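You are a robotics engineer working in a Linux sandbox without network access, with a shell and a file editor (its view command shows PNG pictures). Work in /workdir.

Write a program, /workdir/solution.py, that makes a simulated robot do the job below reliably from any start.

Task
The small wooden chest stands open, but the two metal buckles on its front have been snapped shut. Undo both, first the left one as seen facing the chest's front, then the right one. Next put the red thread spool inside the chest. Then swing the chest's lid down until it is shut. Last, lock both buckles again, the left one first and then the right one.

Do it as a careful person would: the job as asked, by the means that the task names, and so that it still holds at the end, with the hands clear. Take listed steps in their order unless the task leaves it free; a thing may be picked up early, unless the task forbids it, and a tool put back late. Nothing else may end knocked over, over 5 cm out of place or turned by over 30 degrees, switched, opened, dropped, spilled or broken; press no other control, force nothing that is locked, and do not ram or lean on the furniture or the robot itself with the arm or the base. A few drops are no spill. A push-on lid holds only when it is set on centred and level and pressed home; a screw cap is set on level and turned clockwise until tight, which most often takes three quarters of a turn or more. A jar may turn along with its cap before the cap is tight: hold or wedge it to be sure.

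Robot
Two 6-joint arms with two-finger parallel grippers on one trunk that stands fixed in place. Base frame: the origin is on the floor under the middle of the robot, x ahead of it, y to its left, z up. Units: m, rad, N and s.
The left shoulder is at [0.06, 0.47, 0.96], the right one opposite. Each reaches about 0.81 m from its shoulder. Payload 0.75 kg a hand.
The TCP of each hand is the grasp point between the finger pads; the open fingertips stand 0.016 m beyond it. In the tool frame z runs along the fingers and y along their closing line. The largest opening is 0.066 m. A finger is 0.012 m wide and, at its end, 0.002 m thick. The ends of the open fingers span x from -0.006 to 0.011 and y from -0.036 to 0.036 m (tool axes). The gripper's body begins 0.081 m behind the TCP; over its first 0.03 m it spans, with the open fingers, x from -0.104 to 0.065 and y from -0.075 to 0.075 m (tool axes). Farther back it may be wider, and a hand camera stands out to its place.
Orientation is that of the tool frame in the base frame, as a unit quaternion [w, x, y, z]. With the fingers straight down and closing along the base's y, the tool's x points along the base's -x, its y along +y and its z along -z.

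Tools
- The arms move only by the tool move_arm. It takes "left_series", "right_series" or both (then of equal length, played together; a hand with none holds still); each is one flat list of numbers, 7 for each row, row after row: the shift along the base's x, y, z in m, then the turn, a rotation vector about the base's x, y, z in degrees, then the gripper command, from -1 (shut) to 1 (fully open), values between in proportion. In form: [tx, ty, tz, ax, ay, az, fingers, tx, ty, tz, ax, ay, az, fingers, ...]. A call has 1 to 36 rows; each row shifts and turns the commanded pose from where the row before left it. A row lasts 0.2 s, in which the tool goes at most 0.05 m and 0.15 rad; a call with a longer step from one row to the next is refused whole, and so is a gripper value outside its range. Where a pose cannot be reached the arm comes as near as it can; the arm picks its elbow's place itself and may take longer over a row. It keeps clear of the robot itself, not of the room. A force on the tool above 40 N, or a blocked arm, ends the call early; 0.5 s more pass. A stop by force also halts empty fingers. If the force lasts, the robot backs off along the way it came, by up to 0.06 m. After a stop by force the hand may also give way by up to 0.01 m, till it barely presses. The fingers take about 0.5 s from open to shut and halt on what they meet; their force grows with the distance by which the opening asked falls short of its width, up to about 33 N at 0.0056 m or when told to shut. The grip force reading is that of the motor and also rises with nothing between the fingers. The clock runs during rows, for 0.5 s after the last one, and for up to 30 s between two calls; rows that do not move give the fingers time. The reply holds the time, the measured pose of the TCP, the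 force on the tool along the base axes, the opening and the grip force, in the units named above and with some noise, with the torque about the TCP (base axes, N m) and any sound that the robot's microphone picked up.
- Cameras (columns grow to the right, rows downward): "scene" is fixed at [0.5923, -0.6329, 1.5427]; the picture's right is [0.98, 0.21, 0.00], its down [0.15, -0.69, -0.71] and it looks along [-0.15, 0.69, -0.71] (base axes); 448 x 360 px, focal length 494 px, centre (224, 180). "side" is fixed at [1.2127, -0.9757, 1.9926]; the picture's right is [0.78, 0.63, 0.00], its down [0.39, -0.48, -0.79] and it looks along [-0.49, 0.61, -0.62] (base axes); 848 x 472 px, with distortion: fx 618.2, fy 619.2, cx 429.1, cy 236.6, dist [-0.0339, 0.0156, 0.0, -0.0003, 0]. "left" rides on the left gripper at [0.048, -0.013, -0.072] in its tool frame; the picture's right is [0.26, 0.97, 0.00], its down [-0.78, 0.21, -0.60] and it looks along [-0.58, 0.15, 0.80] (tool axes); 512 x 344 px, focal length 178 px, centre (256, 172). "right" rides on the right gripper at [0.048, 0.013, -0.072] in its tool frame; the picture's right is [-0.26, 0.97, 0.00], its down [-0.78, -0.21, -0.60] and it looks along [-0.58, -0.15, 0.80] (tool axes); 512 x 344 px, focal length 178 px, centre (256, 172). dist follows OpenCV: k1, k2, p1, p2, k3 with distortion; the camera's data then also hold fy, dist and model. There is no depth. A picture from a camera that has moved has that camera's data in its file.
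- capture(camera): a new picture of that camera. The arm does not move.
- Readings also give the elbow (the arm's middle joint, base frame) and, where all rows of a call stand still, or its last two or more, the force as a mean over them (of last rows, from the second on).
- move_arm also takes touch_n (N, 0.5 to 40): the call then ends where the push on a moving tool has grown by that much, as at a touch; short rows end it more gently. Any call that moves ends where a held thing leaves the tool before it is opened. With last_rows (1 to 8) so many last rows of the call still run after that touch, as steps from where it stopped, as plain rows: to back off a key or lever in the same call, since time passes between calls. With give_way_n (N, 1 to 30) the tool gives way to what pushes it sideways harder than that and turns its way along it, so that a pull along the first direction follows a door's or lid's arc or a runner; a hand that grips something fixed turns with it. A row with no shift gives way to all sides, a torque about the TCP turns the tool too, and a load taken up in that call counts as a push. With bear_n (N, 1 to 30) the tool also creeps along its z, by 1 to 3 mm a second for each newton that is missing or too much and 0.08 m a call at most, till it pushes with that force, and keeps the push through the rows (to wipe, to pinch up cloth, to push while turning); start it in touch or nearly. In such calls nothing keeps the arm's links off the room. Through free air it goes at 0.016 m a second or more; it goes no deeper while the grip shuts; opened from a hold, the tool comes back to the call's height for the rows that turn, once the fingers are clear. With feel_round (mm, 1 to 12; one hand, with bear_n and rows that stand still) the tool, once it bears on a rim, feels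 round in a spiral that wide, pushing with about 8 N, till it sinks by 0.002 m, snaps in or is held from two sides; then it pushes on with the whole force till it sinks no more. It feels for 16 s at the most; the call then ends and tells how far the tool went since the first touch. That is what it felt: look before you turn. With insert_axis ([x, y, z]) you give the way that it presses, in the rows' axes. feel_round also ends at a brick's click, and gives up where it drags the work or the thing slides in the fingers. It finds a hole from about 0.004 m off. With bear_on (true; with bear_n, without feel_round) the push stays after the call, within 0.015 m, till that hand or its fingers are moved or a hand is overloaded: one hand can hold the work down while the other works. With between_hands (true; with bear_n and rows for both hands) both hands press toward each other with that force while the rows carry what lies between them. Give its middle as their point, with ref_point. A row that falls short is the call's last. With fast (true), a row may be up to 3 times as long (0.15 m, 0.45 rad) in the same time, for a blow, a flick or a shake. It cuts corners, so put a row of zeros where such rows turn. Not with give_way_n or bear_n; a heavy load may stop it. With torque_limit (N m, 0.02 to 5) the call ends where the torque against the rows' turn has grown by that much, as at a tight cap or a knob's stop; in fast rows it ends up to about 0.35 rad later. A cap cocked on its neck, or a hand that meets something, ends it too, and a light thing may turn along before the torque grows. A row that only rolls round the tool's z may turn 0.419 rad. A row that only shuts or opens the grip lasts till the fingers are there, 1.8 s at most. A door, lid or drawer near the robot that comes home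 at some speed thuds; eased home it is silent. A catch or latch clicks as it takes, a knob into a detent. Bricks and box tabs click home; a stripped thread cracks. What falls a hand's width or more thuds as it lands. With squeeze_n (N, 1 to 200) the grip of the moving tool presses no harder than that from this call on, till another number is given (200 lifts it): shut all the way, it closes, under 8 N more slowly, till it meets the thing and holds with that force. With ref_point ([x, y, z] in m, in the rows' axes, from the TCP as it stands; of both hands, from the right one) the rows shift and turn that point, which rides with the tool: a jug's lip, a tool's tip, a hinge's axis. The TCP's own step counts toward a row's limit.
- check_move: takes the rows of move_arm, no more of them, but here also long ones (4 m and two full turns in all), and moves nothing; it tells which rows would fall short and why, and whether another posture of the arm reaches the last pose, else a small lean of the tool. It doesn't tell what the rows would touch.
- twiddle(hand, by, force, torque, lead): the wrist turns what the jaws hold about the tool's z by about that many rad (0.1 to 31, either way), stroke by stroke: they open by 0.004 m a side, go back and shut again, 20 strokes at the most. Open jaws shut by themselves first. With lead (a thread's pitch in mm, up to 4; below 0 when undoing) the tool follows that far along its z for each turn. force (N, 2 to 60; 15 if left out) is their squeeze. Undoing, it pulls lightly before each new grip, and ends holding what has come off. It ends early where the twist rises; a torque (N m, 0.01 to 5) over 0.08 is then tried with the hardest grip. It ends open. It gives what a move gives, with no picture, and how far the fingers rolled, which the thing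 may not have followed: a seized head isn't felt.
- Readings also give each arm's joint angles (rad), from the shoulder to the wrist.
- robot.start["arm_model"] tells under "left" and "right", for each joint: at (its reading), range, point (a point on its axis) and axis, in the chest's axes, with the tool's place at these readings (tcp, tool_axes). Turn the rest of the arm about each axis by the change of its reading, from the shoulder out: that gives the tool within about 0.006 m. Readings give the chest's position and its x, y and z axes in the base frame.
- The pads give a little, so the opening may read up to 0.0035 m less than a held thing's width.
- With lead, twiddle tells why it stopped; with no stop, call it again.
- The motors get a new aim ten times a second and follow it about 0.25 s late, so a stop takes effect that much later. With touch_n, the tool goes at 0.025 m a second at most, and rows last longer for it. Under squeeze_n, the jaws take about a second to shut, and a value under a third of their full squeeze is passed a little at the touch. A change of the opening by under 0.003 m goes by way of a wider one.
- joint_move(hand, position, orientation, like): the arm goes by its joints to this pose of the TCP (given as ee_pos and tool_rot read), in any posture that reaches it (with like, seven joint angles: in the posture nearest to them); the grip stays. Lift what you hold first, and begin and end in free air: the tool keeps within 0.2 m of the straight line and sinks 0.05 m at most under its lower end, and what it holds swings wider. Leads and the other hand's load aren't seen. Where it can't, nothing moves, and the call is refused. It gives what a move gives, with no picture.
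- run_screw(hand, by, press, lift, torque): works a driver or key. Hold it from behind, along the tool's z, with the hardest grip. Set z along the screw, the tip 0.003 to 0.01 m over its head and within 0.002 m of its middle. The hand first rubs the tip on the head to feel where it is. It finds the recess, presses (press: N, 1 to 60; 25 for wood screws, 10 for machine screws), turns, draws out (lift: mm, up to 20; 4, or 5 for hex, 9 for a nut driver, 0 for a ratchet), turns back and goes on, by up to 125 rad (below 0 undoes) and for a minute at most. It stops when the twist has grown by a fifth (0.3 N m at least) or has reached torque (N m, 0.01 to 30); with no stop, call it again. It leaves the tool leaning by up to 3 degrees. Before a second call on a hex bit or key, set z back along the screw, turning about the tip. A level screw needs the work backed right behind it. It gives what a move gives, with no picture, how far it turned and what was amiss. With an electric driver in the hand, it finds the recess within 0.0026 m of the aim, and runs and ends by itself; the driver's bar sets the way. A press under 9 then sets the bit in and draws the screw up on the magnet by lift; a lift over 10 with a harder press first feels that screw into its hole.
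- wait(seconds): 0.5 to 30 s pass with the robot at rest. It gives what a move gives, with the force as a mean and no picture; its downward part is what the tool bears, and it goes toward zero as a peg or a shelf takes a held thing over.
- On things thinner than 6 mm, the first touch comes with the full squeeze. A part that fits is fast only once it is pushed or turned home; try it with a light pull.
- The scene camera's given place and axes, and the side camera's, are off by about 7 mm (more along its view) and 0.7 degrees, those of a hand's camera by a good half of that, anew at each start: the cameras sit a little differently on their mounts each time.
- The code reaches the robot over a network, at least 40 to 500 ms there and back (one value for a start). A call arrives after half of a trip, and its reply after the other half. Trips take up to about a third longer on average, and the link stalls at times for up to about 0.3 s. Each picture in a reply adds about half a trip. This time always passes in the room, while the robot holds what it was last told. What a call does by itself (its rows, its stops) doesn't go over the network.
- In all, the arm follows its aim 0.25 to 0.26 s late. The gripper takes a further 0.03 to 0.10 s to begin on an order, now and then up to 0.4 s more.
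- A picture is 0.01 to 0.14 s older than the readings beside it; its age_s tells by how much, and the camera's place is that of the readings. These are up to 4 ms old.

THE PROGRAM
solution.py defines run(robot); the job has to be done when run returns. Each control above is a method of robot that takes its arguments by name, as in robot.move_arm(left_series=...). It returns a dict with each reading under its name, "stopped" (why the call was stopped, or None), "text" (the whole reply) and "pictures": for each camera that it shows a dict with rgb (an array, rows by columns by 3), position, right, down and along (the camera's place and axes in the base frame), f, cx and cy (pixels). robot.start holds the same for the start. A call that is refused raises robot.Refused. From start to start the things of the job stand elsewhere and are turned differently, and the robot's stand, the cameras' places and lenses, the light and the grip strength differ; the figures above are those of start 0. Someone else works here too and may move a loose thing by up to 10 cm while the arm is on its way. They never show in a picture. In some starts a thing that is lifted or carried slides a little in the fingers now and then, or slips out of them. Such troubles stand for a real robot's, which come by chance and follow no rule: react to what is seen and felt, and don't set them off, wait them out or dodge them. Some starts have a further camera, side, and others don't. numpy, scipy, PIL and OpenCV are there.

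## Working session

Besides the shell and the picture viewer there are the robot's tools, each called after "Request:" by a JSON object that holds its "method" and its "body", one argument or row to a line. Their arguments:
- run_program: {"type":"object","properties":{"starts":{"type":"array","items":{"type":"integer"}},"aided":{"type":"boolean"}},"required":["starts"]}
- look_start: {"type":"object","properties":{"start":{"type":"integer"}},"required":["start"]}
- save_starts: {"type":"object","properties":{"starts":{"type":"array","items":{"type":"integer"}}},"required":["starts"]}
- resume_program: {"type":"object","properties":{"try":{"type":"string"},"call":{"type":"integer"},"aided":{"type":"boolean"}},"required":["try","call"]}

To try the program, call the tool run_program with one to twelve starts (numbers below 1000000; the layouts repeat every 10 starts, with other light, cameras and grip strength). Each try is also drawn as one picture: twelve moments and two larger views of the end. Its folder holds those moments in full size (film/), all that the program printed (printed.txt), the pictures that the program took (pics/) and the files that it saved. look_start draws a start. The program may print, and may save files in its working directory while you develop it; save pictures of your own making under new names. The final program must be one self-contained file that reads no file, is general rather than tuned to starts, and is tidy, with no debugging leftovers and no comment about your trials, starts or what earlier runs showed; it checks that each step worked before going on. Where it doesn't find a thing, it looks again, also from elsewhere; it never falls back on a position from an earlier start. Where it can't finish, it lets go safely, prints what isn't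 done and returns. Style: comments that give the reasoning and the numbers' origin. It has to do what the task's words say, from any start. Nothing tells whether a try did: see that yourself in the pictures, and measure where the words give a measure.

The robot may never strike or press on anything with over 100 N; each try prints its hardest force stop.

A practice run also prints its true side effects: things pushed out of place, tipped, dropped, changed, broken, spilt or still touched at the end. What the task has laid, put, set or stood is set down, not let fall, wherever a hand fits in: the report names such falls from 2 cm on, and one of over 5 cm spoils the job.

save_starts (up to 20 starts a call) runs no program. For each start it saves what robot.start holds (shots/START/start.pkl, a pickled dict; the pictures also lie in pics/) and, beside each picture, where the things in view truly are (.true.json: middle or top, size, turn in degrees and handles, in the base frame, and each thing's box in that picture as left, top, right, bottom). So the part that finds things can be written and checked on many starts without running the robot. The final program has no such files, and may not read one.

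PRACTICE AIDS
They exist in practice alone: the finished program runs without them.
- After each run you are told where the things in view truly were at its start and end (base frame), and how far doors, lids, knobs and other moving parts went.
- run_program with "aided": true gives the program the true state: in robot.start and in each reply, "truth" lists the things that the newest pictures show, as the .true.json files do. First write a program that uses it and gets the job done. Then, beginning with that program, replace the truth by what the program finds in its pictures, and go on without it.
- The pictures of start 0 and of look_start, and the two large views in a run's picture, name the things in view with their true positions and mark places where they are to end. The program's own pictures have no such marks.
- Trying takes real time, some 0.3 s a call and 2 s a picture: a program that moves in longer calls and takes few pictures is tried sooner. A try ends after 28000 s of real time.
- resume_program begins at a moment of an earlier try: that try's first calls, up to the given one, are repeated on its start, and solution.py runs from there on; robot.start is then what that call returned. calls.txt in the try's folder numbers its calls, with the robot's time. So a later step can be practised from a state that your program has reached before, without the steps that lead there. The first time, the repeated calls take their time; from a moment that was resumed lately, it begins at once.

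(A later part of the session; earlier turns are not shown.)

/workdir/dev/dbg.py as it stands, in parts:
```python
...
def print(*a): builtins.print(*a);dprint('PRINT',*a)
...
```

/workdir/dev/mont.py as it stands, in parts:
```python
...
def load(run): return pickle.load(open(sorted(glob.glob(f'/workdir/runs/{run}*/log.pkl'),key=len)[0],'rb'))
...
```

Request:
{"method": "run_program", "body": {
  "starts": [100,101,102,103,104,105,106,107,108,109,110,111],
  "aided": false
}}

```text
start 100: the program ran to its end; ended at 294 s after 187 calls; force stops 0; side effects: none; picture: runs/026_start100/film.png
truly, at the start (base frame, m): left chest buckle middle [0.382, 0.023, 0.842], turned to 170.0 degrees (shut 170.0, open 0.0); right chest buckle middle [0.617, -0.212, 0.842], turned to 170.0 degrees (shut 170.0, open 0.0); thread spool middle [0.439, -0.073, 0.781], turned -19.0 degrees; wooden chest middle [0.565, -0.029, 0.833], turned -45.0 degrees; chest lid middle [0.65, 0.056, 0.992], turned to 95.0 degrees (shut 0.0, open 95.0); sponge middle [0.46, 0.544, 1.029]; water jug middle [0.346, 0.714, 1.085], turned 155.0 degrees; top right pine drawer middle [0.525, 0.592, 0.872], slid to 0.0 (shut 0.0, open 0.3); left lid strap middle [0.52, 0.154, 1.039], turned to 88.0 degrees (shut 0.0, open -100.0); kettle switch middle [0.227, 0.881, 1.051], turned to 0.0 degrees (shut 0.0, open 14.0); spray bottle trigger middle [0.582, 0.8, 1.238], turned to -0.0 degrees (shut 0.0, open 20.0)
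truly, at the end (base frame, m): left chest buckle middle [0.382, 0.021, 0.842], turned to 170.0 degrees (shut 170.0, open 0.0); right chest buckle middle [0.618, -0.214, 0.842], turned to 170.0 degrees (shut 170.0, open 0.0); thread spool middle [0.603, -0.114, 0.893], turned 2.0 degrees; wooden chest middle [0.566, -0.03, 0.833], turned -45.0 degrees; chest lid middle [0.566, -0.03, 0.932], turned to -0.0 degrees (shut 0.0, open 95.0); right lid strap middle [0.62, -0.212, 0.861], turned to 0.6 degrees (shut 0.0, open -100.0); sponge middle [0.46, 0.544, 1.029]; notions box lid middle [0.642, -0.105, 0.863], turned -45.0 degrees; water jug middle [0.346, 0.714, 1.085], turned 155.0 degrees; right chest handle middle [0.693, -0.193, 0.829], turned to -50.0 degrees (shut -50.0, open 78.0); notions box middle [0.548, -0.012, 0.793], turned -45.0 degrees; left lid strap middle [0.384, 0.023, 0.861], turned to 0.5 degrees (shut 0.0, open -100.0); top right pine drawer middle [0.525, 0.592, 0.872], slid to 0.0 (shut 0.0, open 0.3)
truly, parts that move: left chest buckle turns from 170 (shut) to 0 (open) degrees: 170 at the start, 2.3 to 170 on the way, 170 at the end; right chest buckle turns from 170 (shut) to 0 (open) degrees: 170 at the start, 0.4 to 170 on the way, 170 at the end; chest lid turns from 0 (shut) to 95 (open) degrees: 95 at the start, -0 to 95 on the way, -0 at the end; top right pine drawer slides from 0 (shut) to 300 (open) mm: 0 at the start, 0 to 0 on the way, 0 at the end; left lid strap turns from 0 (shut) to -100 (open) degrees: 88 at the start, -32.8 to 88.4 on the way, 0.5 at the end; kettle switch turns from 0 (shut) to 14 (open) degrees: 0 at the start, 0 to 0 on the way, 0 at the end; spray bottle trigger turns from 0 (shut) to 20 (open) degrees: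 -0 at the start, -0 to -0 on the way, -0 at the end; left chest handle turns from -50 (shut) to 78 (open) degrees: -0.2 at the start, -1.9 to -0.2 on the way, -1.9 at the end
The job is done.

start 101: the program ran to its end; ended at 272 s after 190 calls; force stops 0; side effects: none; picture: runs/026_start101/film.png
truly, at the start (base frame, m): left chest buckle middle [0.417, 0.059, 0.842], turned to 170.0 degrees (shut 170.0, open 0.0); right chest buckle middle [0.652, -0.177, 0.842], turned to 170.0 degrees (shut 170.0, open 0.0); thread spool middle [0.537, -0.122, 0.781], turned -174.0 degrees; wooden chest middle [0.601, 0.007, 0.833], turned -45.0 degrees; chest lid middle [0.685, 0.091, 0.992], turned to 95.0 degrees (shut 0.0, open 95.0); sponge middle [0.495, 0.58, 1.029]; water jug middle [0.382, 0.75, 1.085], turned 155.0 degrees; left lid strap middle [0.555, 0.19, 1.039], turned to 88.0 degrees (shut 0.0, open -100.0); top right pine drawer middle [0.56, 0.628, 0.872], slid to 0.0 (shut 0.0, open 0.3)
truly, at the end (base frame, m): left chest buckle middle [0.419, 0.059, 0.842], turned to 170.0 degrees (shut 170.0, open 0.0); right chest buckle middle [0.653, -0.178, 0.842], turned to 170.0 degrees (shut 170.0, open 0.0); thread spool middle [0.642, -0.076, 0.893], turned 176.0 degrees; wooden chest middle [0.602, 0.006, 0.833], turned -45.0 degrees; chest lid middle [0.603, 0.007, 0.932], turned to -0.0 degrees (shut 0.0, open 95.0); right lid strap middle [0.655, -0.176, 0.861], turned to 0.6 degrees (shut 0.0, open -100.0); notions box lid middle [0.678, -0.069, 0.863], turned -45.0 degrees; sponge middle [0.495, 0.58, 1.029]; right chest handle middle [0.728, -0.158, 0.829], turned to -50.0 degrees (shut -50.0, open 78.0);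 notions box middle [0.678, -0.069, 0.845], turned -45.0 degrees; notions box lid middle [0.678, -0.069, 0.811], turned -45.0 degrees; water jug middle [0.382, 0.75, 1.085], turned 155.0 degrees; notions box middle [0.678, -0.069, 0.793], turned -45.0 degrees; notions box middle [0.585, 0.025, 0.793], turned -45.0 degrees; left lid strap middle [0.421, 0.061, 0.861], turned to 0.5 degrees (shut 0.0, open -100.0); top right pine drawer middle [0.56, 0.628, 0.872], slid to 0.0 (shut 0.0, open 0.3)
truly, parts that move: left chest buckle turns from 170 (shut) to 0 (open) degrees: 170 at the start, 0 to 170 on the way, 170 at the end; right chest buckle turns from 170 (shut) to 0 (open) degrees: 170 at the start, 3.5 to 170 on the way, 170 at the end; chest lid turns from 0 (shut) to 95 (open) degrees: 95 at the start, -0 to 95 on the way, -0 at the end; left lid strap turns from 0 (shut) to -100 (open) degrees: 88 at the start, -38.3 to 88.9 on the way, 0.5 at the end; top right pine drawer slides from 0 (shut) to 300 (open) mm: 0 at the start, 0 to 0 on the way, 0 at the end; left chest handle turns from -50 (shut) to 78 (open) degrees: -0.2 at the start, -1.7 to -0.2 on the way, -1.7 at the end; right chest handle turns from -50 (shut) to 78 (open) degrees: -50 at the start, -50 to -50 on the way, -50 at the end; right lid strap turns from 0 (shut) to -100 (open) degrees: 88 at the start, -42.9 to 88.7 on the way, 0.6 at the end
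The job is done.

start 102: the program ran to its end; ended at 327 s after 221 calls; force stops 0; side effects: none; picture: runs/026_start102/film.png
truly, at the start (base frame, m): left chest buckle middle [0.415, 0.063, 0.842], turned to 170.0 degrees (shut 170.0, open 0.0); right chest buckle middle [0.651, -0.172, 0.842], turned to 170.0 degrees (shut 170.0, open 0.0); thread spool middle [0.519, -0.078, 0.781], turned -67.0 degrees; wooden chest middle [0.598, 0.012, 0.833], turned -45.0 degrees; chest lid middle [0.683, 0.096, 0.992], turned to 95.0 degrees (shut 0.0, open 95.0); left lid strap middle [0.552, 0.194, 1.039], turned to 88.0 degrees (shut 0.0, open -100.0); left chest handle middle [0.424, 0.149, 0.845], turned to -0.2 degrees (shut -50.0, open 78.0)
truly, at the end (base frame, m): left chest buckle middle [0.421, 0.07, 0.842], turned to 170.0 degrees (shut 170.0, open 0.0); right chest buckle middle [0.651, -0.17, 0.842], turned to 169.9 degrees (shut 170.0, open 0.0); thread spool middle [0.642, -0.068, 0.893], turned -78.0 degrees; wooden chest middle [0.603, 0.014, 0.833], turned -46.0 degrees; chest lid middle [0.604, 0.015, 0.932], turned to -0.0 degrees (shut 0.0, open 95.0); right lid strap middle [0.653, -0.168, 0.861], turned to 0.6 degrees (shut 0.0, open -100.0); sponge middle [0.46, 0.544, 1.029]; water jug middle [0.346, 0.714, 1.085], turned 155.0 degrees; notions box lid middle [0.678, -0.063, 0.863], turned -46.0 degrees; right chest handle middle [0.726, -0.152, 0.829], turned to -50.0 degrees (shut -50.0, open 78.0); notions box middle [0.586, 0.033, 0.793], turned -46.0 degrees; left lid strap middle [0.423, 0.072, 0.861], turned to 0.5 degrees (shut 0.0, open -100.0); top right pine drawer middle [0.525, 0.592, 0.872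], slid to 0.0 (shut 0.0, open 0.3); kettle switch middle [0.227, 0.881, 1.051], turned to 0.0 degrees (shut 0.0, open 14.0)
truly, parts that move: left chest buckle turns from 170 (shut) to 0 (open) degrees: 170 at the start, -0 to 170 on the way, 170 at the end; right chest buckle turns from 170 (shut) to 0 (open) degrees: 170 at the start, 0.4 to 170 on the way, 169.9 at the end; chest lid turns from 0 (shut) to 95 (open) degrees: 95 at the start, -0 to 95 on the way, -0 at the end; left lid strap turns from 0 (shut) to -100 (open) degrees: 88 at the start, -21.8 to 88.7 on the way, 0.5 at the end; left chest handle turns from -50 (shut) to 78 (open) degrees: -0.2 at the start, -2 to -0.2 on the way, -2 at the end; top right pine drawer slides from 0 (shut) to 300 (open) mm: 0 at the start, 0 to 0 on the way, 0 at the end; right chest handle turns from -50 (shut) to 78 (open) degrees: -50 at the start, -50 to -50 on the way, -50 at the end; right lid strap turns from 0 (shut) to -100 (open) degrees: 88 at the start, -38.4 to 88.6 on the way, 0.6 at the end
The job is done.

start 103: the program ran to its end; ended at 304 s after 208 calls; force stops 0; side effects: none; picture: runs/026_start103/film.png
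truly, at the start (base frame, m): left chest buckle middle [0.347, 0.129, 0.842], turned to 170.0 degrees (shut 170.0, open 0.0); right chest buckle middle [0.588, -0.101, 0.842], turned to 170.0 degrees (shut 170.0, open 0.0); thread spool middle [0.373, -0.012, 0.781], turned -82.0 degrees; wooden chest middle [0.532, 0.081, 0.833], turned -44.0 degrees; chest lid middle [0.615, 0.168, 0.992], turned to 95.0 degrees (shut 0.0, open 95.0); left lid strap middle [0.482, 0.263, 1.039], turned to 88.0 degrees (shut 0.0, open -100.0); left chest handle middle [0.355, 0.215, 0.845], turned to -0.2 degrees (shut -50.0, open 78.0)
truly, at the end (base frame, m): left chest buckle middle [0.348, 0.127, 0.842], turned to 170.0 degrees (shut 170.0, open 0.0); right chest buckle middle [0.59, -0.102, 0.842], turned to 170.0 degrees (shut 170.0, open 0.0); thread spool middle [0.577, -0.001, 0.893], turned -65.0 degrees; wooden chest middle [0.533, 0.08, 0.833], turned -43.0 degrees; chest lid middle [0.534, 0.081, 0.932], turned to -0.0 degrees (shut 0.0, open 95.0); right lid strap middle [0.592, -0.1, 0.861], turned to 0.4 degrees (shut 0.0, open -100.0); sponge middle [0.389, 0.615, 1.029]; notions box lid middle [0.612, 0.007, 0.863], turned -43.0 degrees; right chest handle middle [0.665, -0.079, 0.829], turned to -50.0 degrees (shut -50.0, open 78.0); notions box middle [0.612, 0.007, 0.845], turned -43.0 degrees; notions box lid middle [0.612, 0.007, 0.811], turned -43.0 degrees; water jug middle [0.275, 0.785, 1.085], turned 155.0 degrees; notions box middle [0.515, 0.098, 0.793], turned -43.0 degrees; left lid strap middle [0.35, 0.129, 0.861], turned to 0.4 degrees (shut 0.0, open -100.0); top right pine drawer middle [0.454, 0.663, 0.872], slid to 0.0 (shut 0.0, open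 0.3); left chest handle middle [0.355, 0.213, 0.844], turned to -1.9 degrees (shut -50.0, open 78.0)
truly, parts that move: left chest buckle turns from 170 (shut) to 0 (open) degrees: 170 at the start, 1.7 to 170 on the way, 170 at the end; right chest buckle turns from 170 (shut) to 0 (open) degrees: 170 at the start, 1.6 to 170 on the way, 170 at the end; chest lid turns from 0 (shut) to 95 (open) degrees: 95 at the start, -0 to 95 on the way, -0 at the end; left lid strap turns from 0 (shut) to -100 (open) degrees: 88 at the start, -34.7 to 88.5 on the way, 0.4 at the end; left chest handle turns from -50 (shut) to 78 (open) degrees: -0.2 at the start, -1.9 to -0.2 on the way, -1.9 at the end; top right pine drawer slides from 0 (shut) to 300 (open) mm: 0 at the start, 0 to 0 on the way, 0 at the end; right chest handle turns from -50 (shut) to 78 (open) degrees: -50 at the start, -50 to -50 on the way, -50 at the end; right lid strap turns from 0 (shut) to -100 (open) degrees: 88 at the start, -34.8 to 88.5 on the way, 0.4 at the end
The job is done.

start 104: the program ran to its end; ended at 294 s after 185 calls; force stops 0; side effects: none; picture: runs/026_start104/film.png
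truly, at the start (base frame, m): left chest buckle middle [0.417, 0.059, 0.842], turned to 170.0 degrees (shut 170.0, open 0.0); right chest buckle middle [0.653, -0.177, 0.842], turned to 170.0 degrees (shut 170.0, open 0.0); thread spool middle [0.472, -0.042, 0.781], turned 163.0 degrees; wooden chest middle [0.601, 0.007, 0.833], turned -45.0 degrees; chest lid middle [0.685, 0.092, 0.992], turned to 95.0 degrees (shut 0.0, open 95.0); sponge middle [0.495, 0.58, 1.029]; water jug middle [0.382, 0.75, 1.085], turned 155.0 degrees; left lid strap middle [0.555, 0.19, 1.039], turned to 88.0 degrees (shut 0.0, open -100.0); top right pine drawer middle [0.56, 0.628, 0.872], slid to 0.0 (shut 0.0, open 0.3)
truly, at the end (base frame, m): left chest buckle middle [0.419, 0.061, 0.842], turned to 170.0 degrees (shut 170.0, open 0.0); right chest buckle middle [0.653, -0.176, 0.842], turned to 169.9 degrees (shut 170.0, open 0.0); thread spool middle [0.64, -0.076, 0.893], turned -178.0 degrees; wooden chest middle [0.602, 0.008, 0.833], turned -45.0 degrees; chest lid middle [0.602, 0.008, 0.932], turned to -0.0 degrees (shut 0.0, open 95.0); right lid strap middle [0.655, -0.174, 0.861], turned to 0.6 degrees (shut 0.0, open -100.0); sponge middle [0.495, 0.58, 1.029]; notions box lid middle [0.678, -0.068, 0.863], turned -45.0 degrees; right chest handle middle [0.728, -0.156, 0.829], turned to -50.0 degrees (shut -50.0, open 78.0); water jug middle [0.382, 0.75, 1.085], turned 155.0 degrees; notions box middle [0.584, 0.026, 0.793], turned -45.0 degrees; left lid strap middle [0.421, 0.063, 0.861], turned to 0.5 degrees (shut 0.0, open -100.0); top right pine drawer middle [0.56, 0.628, 0.872], slid to 0.0 (shut 0.0, open 0.3)
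truly, parts that move: left chest buckle turns from 170 (shut) to 0 (open) degrees: 170 at the start, 0.2 to 170 on the way, 170 at the end; right chest buckle turns from 170 (shut) to 0 (open) degrees: 170 at the start, -0 to 170 on the way, 169.9 at the end; chest lid turns from 0 (shut) to 95 (open) degrees: 95 at the start, -0 to 95 on the way, -0 at the end; left lid strap turns from 0 (shut) to -100 (open) degrees: 88 at the start, -55.1 to 88.8 on the way, 0.5 at the end; top right pine drawer slides from 0 (shut) to 300 (open) mm: 0 at the start, 0 to 0 on the way, 0 at the end; left chest handle turns from -50 (shut) to 78 (open) degrees: -0.2 at the start, -1.9 to -0.2 on the way, -1.9 at the end; right chest handle turns from -50 (shut) to 78 (open) degrees: -50 at the start, -50 to -50 on the way, -50 at the end; right lid strap turns from 0 (shut) to -100 (open) degrees: 88 at the start, -42.2 to 88.8 on the way, 0.6 at the end
The job is done.

start 105: the program ran to its end; ended at 346 s after 193 calls; force stops 0; side effects: none; picture: runs/026_start105/film.png
truly, at the start (base frame, m): left chest buckle middle [0.382, 0.023, 0.842], turned to 170.0 degrees (shut 170.0, open 0.0); right chest buckle middle [0.617, -0.212, 0.842], turned to 170.0 degrees (shut 170.0, open 0.0); thread spool middle [0.385, -0.032, 0.781], turned -76.0 degrees; wooden chest middle [0.565, -0.028, 0.833], turned -45.0 degrees; chest lid middle [0.65, 0.056, 0.992], turned to 95.0 degrees (shut 0.0, open 95.0); sponge middle [0.459, 0.545, 1.029]; water jug middle [0.346, 0.714, 1.085], turned 155.0 degrees; top right pine drawer middle [0.525, 0.592, 0.872], slid to 0.0 (shut 0.0, open 0.3); left lid strap middle [0.52, 0.154, 1.039], turned to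 88.0 degrees (shut 0.0, open -100.0); spray bottle trigger middle [0.582, 0.801, 1.238], turned to -0.0 degrees (shut 0.0, open 20.0); kettle switch middle [0.227, 0.881, 1.051], turned to 0.0 degrees (shut 0.0, open 14.0)
truly, at the end (base frame, m): left chest buckle middle [0.385, 0.026, 0.842], turned to 170.0 degrees (shut 170.0, open 0.0); right chest buckle middle [0.618, -0.212, 0.842], turned to 169.9 degrees (shut 170.0, open 0.0); thread spool middle [0.606, -0.112, 0.893], turned -67.0 degrees; wooden chest middle [0.568, -0.028, 0.833], turned -46.0 degrees; chest lid middle [0.569, -0.028, 0.932], turned to -0.0 degrees (shut 0.0, open 95.0); right lid strap middle [0.62, -0.21, 0.861], turned to 0.3 degrees (shut 0.0, open -100.0); sponge middle [0.459, 0.545, 1.029]; notions box lid middle [0.644, -0.104, 0.863], turned -46.0 degrees; water jug middle [0.346, 0.714, 1.085], turned 155.0 degrees; right chest handle middle [0.693, -0.193, 0.829], turned to -50.0 degrees (shut -50.0, open 78.0); notions box middle [0.551, -0.009, 0.793], turned -46.0 degrees; left lid strap middle [0.388, 0.028, 0.861], turned to 0.5 degrees (shut 0.0, open -100.0); top right pine drawer middle [0.525, 0.592, 0.872], slid to 0.0 (shut 0.0, open 0.3)
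truly, parts that move: left chest buckle turns from 170 (shut) to 0 (open) degrees: 170 at the start, 4.4 to 170 on the way, 170 at the end; right chest buckle turns from 170 (shut) to 0 (open) degrees: 170 at the start, 3.2 to 170 on the way, 169.9 at the end; chest lid turns from 0 (shut) to 95 (open) degrees: 95 at the start, -0 to 95 on the way, -0 at the end; top right pine drawer slides from 0 (shut) to 300 (open) mm: 0 at the start, 0 to 0 on the way, 0 at the end; left lid strap turns from 0 (shut) to -100 (open) degrees: 88 at the start, -23.2 to 88.4 on the way, 0.5 at the end; spray bottle trigger turns from 0 (shut) to 20 (open) degrees: -0 at the start, -0 to -0 on the way, -0 at the end; kettle switch turns from 0 (shut) to 14 (open) degrees: 0 at the start, 0 to 0 on the way, 0 at the end; left chest handle turns from -50 (shut) to 78 (open) degrees: -0.2 at the start, -2.3 to -0.2 on the way, -2.3 at the end
The job is done.

start 106: the program ran to its end; ended at 283 s after 185 calls; force stops 0; side effects: none; picture: runs/026_start106/film.png
truly, at the start (base frame, m): left chest buckle middle [0.382, 0.023, 0.842], turned to 170.0 degrees (shut 170.0, open 0.0); right chest buckle middle [0.617, -0.212, 0.842], turned to 170.0 degrees (shut 170.0, open 0.0); thread spool middle [0.518, -0.155, 0.781], turned 87.0 degrees; wooden chest middle [0.565, -0.029, 0.833], turned -45.0 degrees; chest lid middle [0.65, 0.056, 0.992], turned to 95.0 degrees (shut 0.0, open 95.0); sponge middle [0.46, 0.544, 1.029]; water jug middle [0.346, 0.714, 1.085], turned 155.0 degrees; top right pine drawer middle [0.525, 0.592, 0.872], slid to 0.0 (shut 0.0, open 0.3); left lid strap middle [0.52, 0.154, 1.039], turned to 88.0 degrees (shut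 0.0, open -100.0); left chest handle middle [0.391, 0.109, 0.845], turned to -0.2 degrees (shut -50.0, open 78.0); spray bottle trigger middle [0.582, 0.8, 1.238], turned to -0.0 degrees (shut 0.0, open 20.0)
truly, at the end (base frame, m): left chest buckle middle [0.383, 0.023, 0.842], turned to 170.0 degrees (shut 170.0, open 0.0); right chest buckle middle [0.615, -0.215, 0.842], turned to 170.0 degrees (shut 170.0, open 0.0); thread spool middle [0.602, -0.113, 0.893], turned 77.0 degrees; wooden chest middle [0.566, -0.031, 0.833], turned -46.0 degrees; chest lid middle [0.566, -0.03, 0.932], turned to -0.0 degrees (shut 0.0, open 95.0); right lid strap middle [0.618, -0.213, 0.861], turned to 0.6 degrees (shut 0.0, open -100.0); sponge middle [0.46, 0.544, 1.029]; notions box lid middle [0.641, -0.107, 0.863], turned -46.0 degrees; water jug middle [0.346, 0.714, 1.085], turned 155.0 degrees; right chest handle middle [0.691, -0.195, 0.829], turned to -50.0 degrees (shut -50.0, open 78.0); notions box middle [0.548, -0.012, 0.793], turned -46.0 degrees; left lid strap middle [0.385, 0.025, 0.861], turned to 0.6 degrees (shut 0.0, open -100.0); top right pine drawer middle [0.525, 0.592, 0.872], slid to 0.0 (shut 0.0, open 0.3)
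truly, parts that move: left chest buckle turns from 170 (shut) to 0 (open) degrees: 170 at the start, 1 to 170 on the way, 170 at the end; right chest buckle turns from 170 (shut) to 0 (open) degrees: 170 at the start, 3.1 to 170 on the way, 170 at the end; chest lid turns from 0 (shut) to 95 (open) degrees: 95 at the start, -0 to 95 on the way, -0 at the end; top right pine drawer slides from 0 (shut) to 300 (open) mm: 0 at the start, 0 to 0 on the way, 0 at the end; left lid strap turns from 0 (shut) to -100 (open) degrees: 88 at the start, -31.4 to 88.4 on the way, 0.6 at the end; left chest handle turns from -50 (shut) to 78 (open) degrees: -0.2 at the start, -1.9 to -0.2 on the way, -1.9 at the end; spray bottle trigger turns from 0 (shut) to 20 (open) degrees: -0 at the start, -0 to -0 on the way, -0 at the end; right chest handle turns from -50 (shut) to 78 (open) degrees: -50 at the start, -50 to -50 on the way, -50 at the end
The job is done.

start 107: the program ran to its end; ended at 296 s after 189 calls; force stops 0; side effects: none; picture: runs/026_start107/film.png
truly, at the start (base frame, m): left chest buckle middle [0.382, 0.023, 0.842], turned to 170.0 degrees (shut 170.0, open 0.0); right chest buckle middle [0.617, -0.212, 0.842], turned to 170.0 degrees (shut 170.0, open 0.0); thread spool middle [0.552, -0.205, 0.781], turned 58.0 degrees; wooden chest middle [0.565, -0.028, 0.833], turned -45.0 degrees; chest lid middle [0.65, 0.056, 0.992], turned to 95.0 degrees (shut 0.0, open 95.0); sponge middle [0.459, 0.545, 1.029]; water jug middle [0.346, 0.714, 1.085], turned 155.0 degrees; top right pine drawer middle [0.525, 0.592, 0.872], slid to 0.0 (shut 0.0, open 0.3); left lid strap middle [0.52, 0.154, 1.039], turned to 88.0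 degrees (shut 0.0, open -100.0); kettle switch middle [0.227, 0.881, 1.051], turned to 0.0 degrees (shut 0.0, open 14.0); spray bottle trigger middle [0.582, 0.801, 1.238], turned to -0.0 degrees (shut 0.0, open 20.0); left chest handle middle [0.391, 0.109, 0.845], turned to -0.2 degrees (shut -50.0, open 78.0); spray bottle middle [0.615, 0.785, 1.148], turned -25.0 degrees
truly, at the end (base frame, m): left chest buckle middle [0.383, 0.024, 0.842], turned to 170.0 degrees (shut 170.0, open 0.0); right chest buckle middle [0.618, -0.212, 0.842], turned to 169.9 degrees (shut 170.0, open 0.0); thread spool middle [0.605, -0.112, 0.893], turned 58.0 degrees; wooden chest middle [0.567, -0.028, 0.833], turned -45.0 degrees; chest lid middle [0.567, -0.028, 0.932], turned to -0.0 degrees (shut 0.0, open 95.0); right lid strap middle [0.619, -0.211, 0.861], turned to -0.3 degrees (shut 0.0, open -100.0); sponge middle [0.459, 0.545, 1.029]; water jug middle [0.346, 0.714, 1.085], turned 155.0 degrees; notions box lid middle [0.643, -0.104, 0.863], turned -45.0 degrees; right chest handle middle [0.693, -0.192, 0.829], turned to -50.0 degrees (shut -50.0, open 78.0); notions box middle [0.549, -0.01, 0.793], turned -45.0 degrees; left lid strap middle [0.386, 0.026, 0.861], turned to 0.5 degrees (shut 0.0, open -100.0); top right pine drawer middle [0.525, 0.592, 0.872], slid to 0.0 (shut 0.0, open 0.3); kettle switch middle [0.227, 0.881, 1.051], turned to 0.0 degrees (shut 0.0, open 14.0)
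truly, parts that move: left chest buckle turns from 170 (shut) to 0 (open) degrees: 170 at the start, -0 to 170 on the way, 170 at the end; right chest buckle turns from 170 (shut) to 0 (open) degrees: 170 at the start, -0 to 170 on the way, 169.9 at the end; chest lid turns from 0 (shut) to 95 (open) degrees: 95 at the start, -0 to 95 on the way, -0 at the end; top right pine drawer slides from 0 (shut) to 300 (open) mm: 0 at the start, 0 to 0 on the way, 0 at the end; left lid strap turns from 0 (shut) to -100 (open) degrees: 88 at the start, -38.1 to 88.4 on the way, 0.5 at the end; kettle switch turns from 0 (shut) to 14 (open) degrees: 0 at the start, 0 to 0 on the way, 0 at the end; spray bottle trigger turns from 0 (shut) to 20 (open) degrees: -0 at the start, -0 to -0 on the way, -0 at the end; left chest handle turns from -50 (shut) to 78 (open) degrees: -0.2 at the start, -1.8 to -0.2 on the way, -1.8 at the end
The job is done.

start 108: the program ran to its end; ended at 281 s after 190 calls; force stops 0; side effects: none; picture: runs/026_start108/film.png
truly, at the start (base frame, m): left chest buckle middle [0.311, 0.094, 0.842], turned to 170.0 degrees (shut 170.0, open 0.0); right chest buckle middle [0.546, -0.142, 0.842], turned to 170.0 degrees (shut 170.0, open 0.0); thread spool middle [0.38, -0.025, 0.781], turned -173.0 degrees; wooden chest middle [0.495, 0.042, 0.833], turned -45.0 degrees; chest lid middle [0.579, 0.127, 0.992], turned to 95.0 degrees (shut 0.0, open 95.0); sponge middle [0.389, 0.615, 1.029]; left lid strap middle [0.449, 0.225, 1.039], turned to 88.0 degrees (shut 0.0, open -100.0); water jug middle [0.276, 0.785, 1.085], turned 155.0 degrees; top right pine drawer middle [0.454, 0.663, 0.872], slid to 0.0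 (shut 0.0, open 0.3); left chest handle middle [0.32, 0.18, 0.845], turned to -0.2 degrees (shut -50.0, open 78.0)
truly, at the end (base frame, m): left chest buckle middle [0.312, 0.093, 0.842], turned to 170.0 degrees (shut 170.0, open 0.0); right chest buckle middle [0.547, -0.142, 0.842], turned to 170.0 degrees (shut 170.0, open 0.0); thread spool middle [0.534, -0.043, 0.893], turned -163.0 degrees; wooden chest middle [0.495, 0.041, 0.833], turned -45.0 degrees; chest lid middle [0.496, 0.042, 0.932], turned to -0.0 degrees (shut 0.0, open 95.0); right lid strap middle [0.549, -0.14, 0.861], turned to 0.5 degrees (shut 0.0, open -100.0); sponge middle [0.389, 0.615, 1.029]; notions box lid middle [0.571, -0.034, 0.863], turned -45.0 degrees; right chest handle middle [0.622, -0.122, 0.829], turned to -50.0 degrees (shut -50.0, open 78.0); water jug middle [0.276, 0.785, 1.085], turned 155.0 degrees; notions box middle [0.478, 0.06, 0.793], turned -45.0 degrees; left lid strap middle [0.314, 0.095, 0.861], turned to 0.5 degrees (shut 0.0, open -100.0); top right pine drawer middle [0.454, 0.663, 0.872], slid to 0.0 (shut 0.0, open 0.3); left chest handle middle [0.321, 0.179, 0.844], turned to -2.0 degrees (shut -50.0, open 78.0)
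truly, parts that move: left chest buckle turns from 170 (shut) to 0 (open) degrees: 170 at the start, -0 to 170 on the way, 170 at the end; right chest buckle turns from 170 (shut) to 0 (open) degrees: 170 at the start, -0 to 170 on the way, 170 at the end; chest lid turns from 0 (shut) to 95 (open) degrees: 95 at the start, -0 to 95 on the way, -0 at the end; left lid strap turns from 0 (shut) to -100 (open) degrees: 88 at the start, -25.2 to 89.1 on the way, 0.5 at the end; top right pine drawer slides from 0 (shut) to 300 (open) mm: 0 at the start, 0 to 0 on the way, 0 at the end; left chest handle turns from -50 (shut) to 78 (open) degrees: -0.2 at the start, -2 to -0.2 on the way, -2 at the end; right chest handle turns from -50 (shut) to 78 (open) degrees: -50 at the start, -50 to -50 on the way, -50 at the end; right lid strap turns from 0 (shut) to -100 (open) degrees: 88 at the start, -40.5 to 89 on the way, 0.5 at the end
The job is done.

start 109: the program ran to its end; ended at 341 s after 195 calls; force stops 0; side effects: none; picture: runs/026_start109/film.png
truly, at the start (base frame, m): left chest buckle middle [0.382, 0.023, 0.842], turned to 170.0 degrees (shut 170.0, open 0.0); right chest buckle middle [0.617, -0.212, 0.842], turned to 170.0 degrees (shut 170.0, open 0.0); thread spool middle [0.419, -0.071, 0.781], turned 122.0 degrees; wooden chest middle [0.565, -0.029, 0.833], turned -45.0 degrees; chest lid middle [0.65, 0.056, 0.992], turned to 95.0 degrees (shut 0.0, open 95.0); sponge middle [0.46, 0.544, 1.029]; water jug middle [0.346, 0.714, 1.085], turned 155.0 degrees; top right pine drawer middle [0.525, 0.592, 0.872], slid to 0.0 (shut 0.0, open 0.3); left lid strap middle [0.52, 0.154, 1.039], turned to 88.0 degrees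 (shut 0.0, open -100.0); kettle switch middle [0.227, 0.881, 1.051], turned to 0.0 degrees (shut 0.0, open 14.0); left chest handle middle [0.391, 0.109, 0.845], turned to -0.2 degrees (shut -50.0, open 78.0); spray bottle trigger middle [0.582, 0.8, 1.238], turned to -0.0 degrees (shut 0.0, open 20.0); spray bottle middle [0.615, 0.785, 1.148], turned -25.0 degrees
truly, at the end (base frame, m): left chest buckle middle [0.383, 0.023, 0.842], turned to 170.0 degrees (shut 170.0, open 0.0); right chest buckle middle [0.619, -0.213, 0.842], turned to 169.9 degrees (shut 170.0, open 0.0); thread spool middle [0.607, -0.114, 0.893], turned 132.0 degrees; wooden chest middle [0.567, -0.029, 0.833], turned -45.0 degrees; chest lid middle [0.568, -0.029, 0.932], turned to -0.0 degrees (shut 0.0, open 95.0); right lid strap middle [0.621, -0.211, 0.861], turned to 0.4 degrees (shut 0.0, open -100.0); sponge middle [0.46, 0.544, 1.029]; notions box lid middle [0.643, -0.104, 0.863], turned -45.0 degrees; water jug middle [0.346, 0.714, 1.085], turned 155.0 degrees; right chest handle middle [0.694, -0.193, 0.829], turned to -50.0 degrees (shut -50.0, open 78.0); notions box middle [0.549, -0.011, 0.793], turned -45.0 degrees; left lid strap middle [0.386, 0.025, 0.861], turned to 0.6 degrees (shut 0.0, open -100.0); top right pine drawer middle [0.525, 0.592, 0.872], slid to 0.0 (shut 0.0, open 0.3)
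truly, parts that move: left chest buckle turns from 170 (shut) to 0 (open) degrees: 170 at the start, 4.9 to 170 on the way, 170 at the end; right chest buckle turns from 170 (shut) to 0 (open) degrees: 170 at the start, 3.4 to 170 on the way, 169.9 at the end; chest lid turns from 0 (shut) to 95 (open) degrees: 95 at the start, -0 to 95 on the way, -0 at the end; top right pine drawer slides from 0 (shut) to 300 (open) mm: 0 at the start, 0 to 0 on the way, 0 at the end; left lid strap turns from 0 (shut) to -100 (open) degrees: 88 at the start, -32.8 to 88.5 on the way, 0.6 at the end; kettle switch turns from 0 (shut) to 14 (open) degrees: 0 at the start, 0 to 0 on the way, 0 at the end; left chest handle turns from -50 (shut) to 78 (open) degrees: -0.2 at the start, -2.1 to -0.2 on the way, -2.1 at the end; spray bottle trigger turns from 0 (shut) to 20 (open) degrees: -0 at the start, -0 to -0 on the way, -0 at the end
The job is done.

start 110: the program ran to its end; ended at 325 s after 187 calls; force stops 0; side effects: none; picture: runs/026_start110/film.png
truly, at the start (base frame, m): left chest buckle middle [0.382, 0.023, 0.842], turned to 170.0 degrees (shut 170.0, open 0.0); right chest buckle middle [0.617, -0.212, 0.842], turned to 170.0 degrees (shut 170.0, open 0.0); thread spool middle [0.439, -0.073, 0.781], turned -19.0 degrees; wooden chest middle [0.565, -0.028, 0.833], turned -45.0 degrees; chest lid middle [0.65, 0.056, 0.992], turned to 95.0 degrees (shut 0.0, open 95.0); sponge middle [0.459, 0.545, 1.029]; water jug middle [0.346, 0.714, 1.085], turned 155.0 degrees; top right pine drawer middle [0.525, 0.592, 0.872], slid to 0.0 (shut 0.0, open 0.3); left lid strap middle [0.52, 0.154, 1.039], turned to 88.0 degrees (shut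 0.0, open -100.0); spray bottle trigger middle [0.582, 0.801, 1.238], turned to -0.0 degrees (shut 0.0, open 20.0)
truly, at the end (base frame, m): left chest buckle middle [0.382, 0.02, 0.842], turned to 170.0 degrees (shut 170.0, open 0.0); right chest buckle middle [0.619, -0.213, 0.842], turned to 170.0 degrees (shut 170.0, open 0.0); thread spool middle [0.606, -0.114, 0.893], turned 2.0 degrees; wooden chest middle [0.566, -0.03, 0.833], turned -45.0 degrees; chest lid middle [0.566, -0.03, 0.932], turned to -0.0 degrees (shut 0.0, open 95.0); right lid strap middle [0.621, -0.211, 0.861], turned to 0.6 degrees (shut 0.0, open -100.0); sponge middle [0.459, 0.545, 1.029]; notions box lid middle [0.642, -0.104, 0.863], turned -45.0 degrees; water jug middle [0.346, 0.714, 1.085], turned 155.0 degrees; right chest handle middle [0.694, -0.192, 0.829], turned to -50.0 degrees (shut -50.0, open 78.0); notions box middle [0.548, -0.012, 0.793], turned -45.0 degrees; left lid strap middle [0.384, 0.022, 0.861], turned to 0.5 degrees (shut 0.0, open -100.0); top right pine drawer middle [0.525, 0.592, 0.872], slid to 0.0 (shut 0.0, open 0.3)
truly, parts that move: left chest buckle turns from 170 (shut) to 0 (open) degrees: 170 at the start, 4 to 170 on the way, 170 at the end; right chest buckle turns from 170 (shut) to 0 (open) degrees: 170 at the start, -0 to 170 on the way, 170 at the end; chest lid turns from 0 (shut) to 95 (open) degrees: 95 at the start, -0 to 95 on the way, -0 at the end; top right pine drawer slides from 0 (shut) to 300 (open) mm: 0 at the start, 0 to 0 on the way, 0 at the end; left lid strap turns from 0 (shut) to -100 (open) degrees: 88 at the start, -28.8 to 88.5 on the way, 0.5 at the end; spray bottle trigger turns from 0 (shut) to 20 (open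) degrees: -0 at the start, -0 to -0 on the way, -0 at the end; left chest handle turns from -50 (shut) to 78 (open) degrees: -0.2 at the start, -2.1 to -0.2 on the way, -2.1 at the end; right chest handle turns from -50 (shut) to 78 (open) degrees: -50 at the start, -50 to -50 on the way, -50 at the end
The job is done.

start 111: the program ran to its end; ended at 324 s after 204 calls; force stops 0; side effects: none; picture: runs/026_start111/film.png
truly, at the start (base frame, m): left chest buckle middle [0.417, 0.059, 0.842], turned to 170.0 degrees (shut 170.0, open 0.0); right chest buckle middle [0.652, -0.177, 0.842], turned to 170.0 degrees (shut 170.0, open 0.0); thread spool middle [0.537, -0.122, 0.781], turned -174.0 degrees; wooden chest middle [0.601, 0.007, 0.833], turned -45.0 degrees; chest lid middle [0.685, 0.091, 0.992], turned to 95.0 degrees (shut 0.0, open 95.0); sponge middle [0.495, 0.58, 1.029]; water jug middle [0.382, 0.75, 1.085], turned 155.0 degrees; left lid strap middle [0.555, 0.19, 1.039], turned to 88.0 degrees (shut 0.0, open -100.0); top right pine drawer middle [0.56, 0.628, 0.872], slid to 0.0 (shut 0.0, open 0.3)
truly, at the end (base frame, m): left chest buckle middle [0.418, 0.059, 0.842], turned to 170.0 degrees (shut 170.0, open 0.0); right chest buckle middle [0.653, -0.177, 0.842], turned to 169.9 degrees (shut 170.0, open 0.0); thread spool middle [0.639, -0.075, 0.893], turned 176.0 degrees; wooden chest middle [0.602, 0.007, 0.833], turned -45.0 degrees; chest lid middle [0.602, 0.007, 0.932], turned to -0.0 degrees (shut 0.0, open 95.0); right lid strap middle [0.655, -0.175, 0.861], turned to 0.6 degrees (shut 0.0, open -100.0); notions box lid middle [0.678, -0.068, 0.863], turned -45.0 degrees; sponge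 middle [0.495, 0.58, 1.029]; right chest handle middle [0.728, -0.157, 0.829], turned to -50.0 degrees (shut -50.0, open 78.0); notions box middle [0.678, -0.068, 0.845], turned -45.0 degrees; notions box lid middle [0.678, -0.069, 0.811], turned -45.0 degrees; water jug middle [0.382, 0.75, 1.085], turned 155.0 degrees; notions box middle [0.584, 0.025, 0.793], turned -45.0 degrees; left lid strap middle [0.42, 0.061, 0.861], turned to 0.5 degrees (shut 0.0, open -100.0); top right pine drawer middle [0.56, 0.628, 0.872], slid to 0.0 (shut 0.0, open 0.3)
truly, parts that move: left chest buckle turns from 170 (shut) to 0 (open) degrees: 170 at the start, 1.7 to 170 on the way, 170 at the end; right chest buckle turns from 170 (shut) to 0 (open) degrees: 170 at the start, 2.6 to 170 on the way, 169.9 at the end; chest lid turns from 0 (shut) to 95 (open) degrees: 95 at the start, -0 to 95 on the way, -0 at the end; left lid strap turns from 0 (shut) to -100 (open) degrees: 88 at the start, -43.9 to 88.5 on the way, 0.5 at the end; top right pine drawer slides from 0 (shut) to 300 (open) mm: 0 at the start, 0 to 0 on the way, 0 at the end; left chest handle turns from -50 (shut) to 78 (open) degrees: -0.2 at the start, -1.7 to -0.2 on the way, -1.7 at the end; right chest handle turns from -50 (shut) to 78 (open) degrees: -50 at the start, -50 to -50 on the way, -50 at the end; right lid strap turns from 0 (shut) to -100 (open) degrees: 88 at the start, -33.6 to 88.5 on the way, 0.6 at the end
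The job is done.
```

View /workdir/runs/026_start102/film.png

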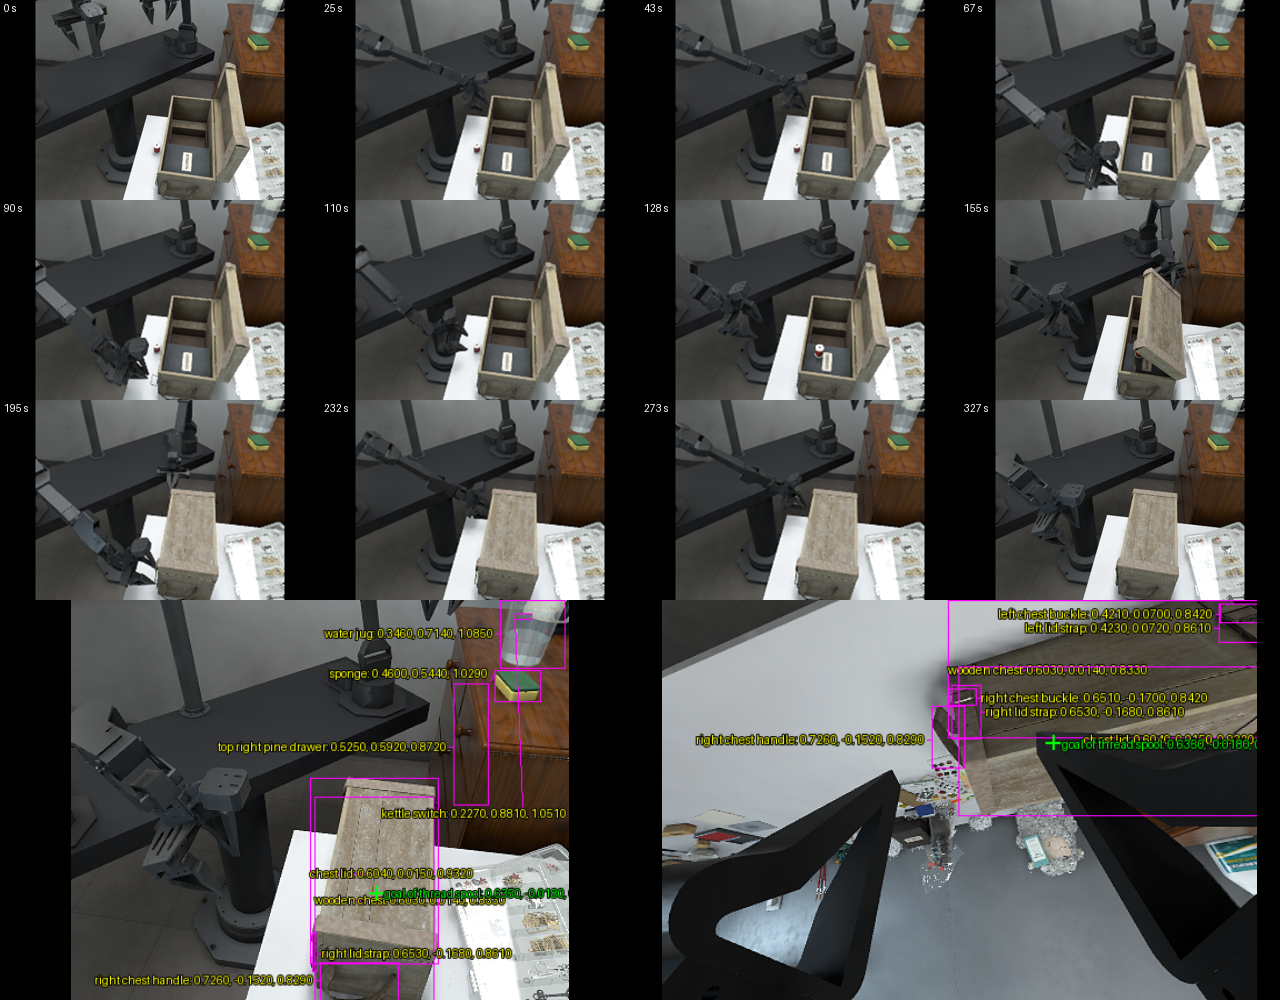

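```bash
cd /workdir/runs && ls 026_start102; for d in 026_*; do echo "$d: $(grep -c . $d/calls.txt) lines; thud: $(grep -c -i thud $d/calls.txt) click: $(grep -c -i click $d/calls.txt); printed: $(cat $d/printed.txt | tr '\n' ' ')"; done; head -30 026_start102/calls.txt
```

```text
calls.txt
film
film.png
pics
printed.txt
solution.py
026_start100: 187 lines; thud: 0 click: 0; printed: The job is done. 
026_start101: 190 lines; thud: 0 click: 0; printed: The job is done. 
026_start102: 221 lines; thud: 0 click: 0; printed: The job is done. 
026_start103: 208 lines; thud: 0 click: 0; printed: The job is done. 
026_start104: 185 lines; thud: 0 click: 0; printed: The job is done. 
026_start105: 193 lines; thud: 0 click: 0; printed: The job is done. 
026_start106: 185 lines; thud: 0 click: 0; printed: The job is done. 
026_start107: 189 lines; thud: 0 click: 0; printed: The job is done. 
026_start108: 190 lines; thud: 0 click: 0; printed: The job is done. 
026_start109: 195 lines; thud: 0 click: 0; printed: The job is done. 
026_start110: 187 lines; thud: 0 click: 0; printed: The job is done. 
026_start111: 204 lines; thud: 0 click: 0; printed: The job is done. 
1 2.1 s joint_move
2 2.2 s capture
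3 10.7 s joint_move
4 10.8 s capture
5 15.0 s move_arm
6 15.1 s capture
7 19.6 s move_arm
8 19.8 s capture
9 23.9 s move_arm
10 24.0 s capture
11 25.4 s move_arm
12 25.5 s capture
13 27.4 s move_arm
14 30.5 s move_arm
15 32.3 s move_arm
16 34.4 s move_arm
17 35.2 s move_arm
18 36.5 s move_arm
19 36.6 s capture
20 38.4 s move_arm
21 38.5 s capture
22 39.7 s move_arm
23 39.8 s capture
24 41.4 s move_arm
25 43.0 s move_arm
26 45.7 s move_arm
27 46.5 s move_arm
28 47.9 s move_arm
29 48.0 s capture
30 49.9 s move_arm
```

```bash
cd /workdir && ls; ls start0 start0/pics; grep -ril goal shots/0 start0 2>/dev/null | head; python3 - <<'E'
import json,glob
for f in sorted(glob.glob('/workdir/shots/0/**/*scene*.true.json',recursive=True)):
    d=json.load(open(f))
    for t in (d if isinstance(d,list) else d.get('things',d)):
        print(json.dumps(t)[:330])
E
ls runs/026_start102/film; ls *.md dev/*.md dev/notes* 2>/dev/null
```

```text
__pycache__
dev
pics
runs
shots
solution.py
src
start0
start0:
pics

start0/pics:
000_left.json
000_left.png
000_right.json
000_right.png
000_scene.json
000_scene.png
000_side.json
000_side.png
{"name": "left chest buckle", "centre": [0.382, 0.023, 0.842], "handles": [[0.381, 0.023, 0.846]], "moves": "turns", "axis": [-0.71, 0.71, 0.0], "pivot": [0.384, 0.025, 0.826], "now": 170.0, "shut_open": [170.0, 0.0], "box": [185, 184, 196, 201]}
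{"name": "right chest buckle", "centre": [0.617, -0.212, 0.842], "handles": [[0.617, -0.213, 0.846]], "moves": "turns", "axis": [-0.71, 0.71, 0.0], "pivot": [0.619, -0.21, 0.826], "now": 170.0, "shut_open": [170.0, 0.0], "box": [290, 308, 306, 330]}
{"name": "thread spool", "centre": [0.439, -0.073, 0.781], "size": [0.028, 0.028, 0.043], "yaw": -19.0, "tilt": 0, "foot_top_z": [0.76, 0.803], "box": [201, 240, 216, 264]}
{"name": "wooden chest", "centre": [0.565, -0.029, 0.833], "size": [0.362, 0.177, 0.147], "yaw": -45.0, "tilt": 0, "foot_top_z": [0.76, 0.907], "box": [187, 129, 394, 346]}
{"name": "chest lid", "centre": [0.65, 0.056, 0.992], "handles": [[0.649, 0.056, 1.078]], "moves": "turns", "axis": [-0.71, 0.71, 0.0], "pivot": [0.627, 0.033, 0.907], "now": 95.0, "shut_open": [0.0, 95.0], "box": [261, 44, 448, 246]}
{"name": "sponge", "centre": [0.46, 0.544, 1.029], "corners": [[0.513, 0.548, 1.016], [0.436, 0.593, 1.016], [0.406, 0.541, 1.016], [0.483, 0.496, 1.016]], "top_z": 1.045, "box": [266, 0, 284, 4]}
{"name": "water jug", "centre": [0.346, 0.714, 1.085], "size": [0.173, 0.12, 0.145], "yaw": 155.0, "tilt": 0, "foot_top_z": [1.013, 1.158], "handles": [[0.274, 0.748, 1.093]]}
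{"name": "top right pine drawer", "centre": [0.525, 0.592, 0.872], "handles": [[0.394, 0.461, 0.899]], "moves": "slides", "axis": [-0.71, -0.71, 0.0], "now": 0.0, "shut_open": [0.0, 0.3], "box": [207, 0, 286, 91]}
{"name": "left lid strap", "centre": [0.52, 0.154, 1.039], "handles": [[0.519, 0.149, 1.004]], "moves": "turns", "axis": [0.71, -0.7, 0.1], "pivot": [0.52, 0.162, 1.085], "now": 88.0, "shut_open": [0.0, -100.0], "box": [267, 49, 283, 101]}
{"name": "kettle switch", "centre": [0.227, 0.881, 1.051], "handles": [[0.226, 0.876, 1.055]], "moves": "turns", "axis": [0.97, -0.26, 0.0], "pivot": [0.237, 0.919, 1.051], "now": 0.0, "shut_open": [0.0, 14.0]}
{"name": "left chest handle", "centre": [0.391, 0.109, 0.845], "handles": [[0.386, 0.13, 0.844]], "moves": "turns", "axis": [0.71, 0.71, 0.0], "pivot": [0.436, 0.101, 0.848], "now": -0.2, "shut_open": [-50.0, 78.0], "box": [181, 149, 213, 175]}
{"name": "spray bottle trigger", "centre": [0.582, 0.8, 1.238], "handles": [[0.576, 0.803, 1.233]], "moves": "turns", "axis": [-0.42, -0.91, 0.0], "pivot": [0.586, 0.799, 1.261], "now": -0.0, "shut_open": [0.0, 20.0]}
00_0s.png
01_25s.png
02_43s.png
03_67s.png
04_90s.png
05_110s.png
06_128s.png
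07_155s.png
08_195s.png
09_232s.png
10_273s.png
11_327s.png
```

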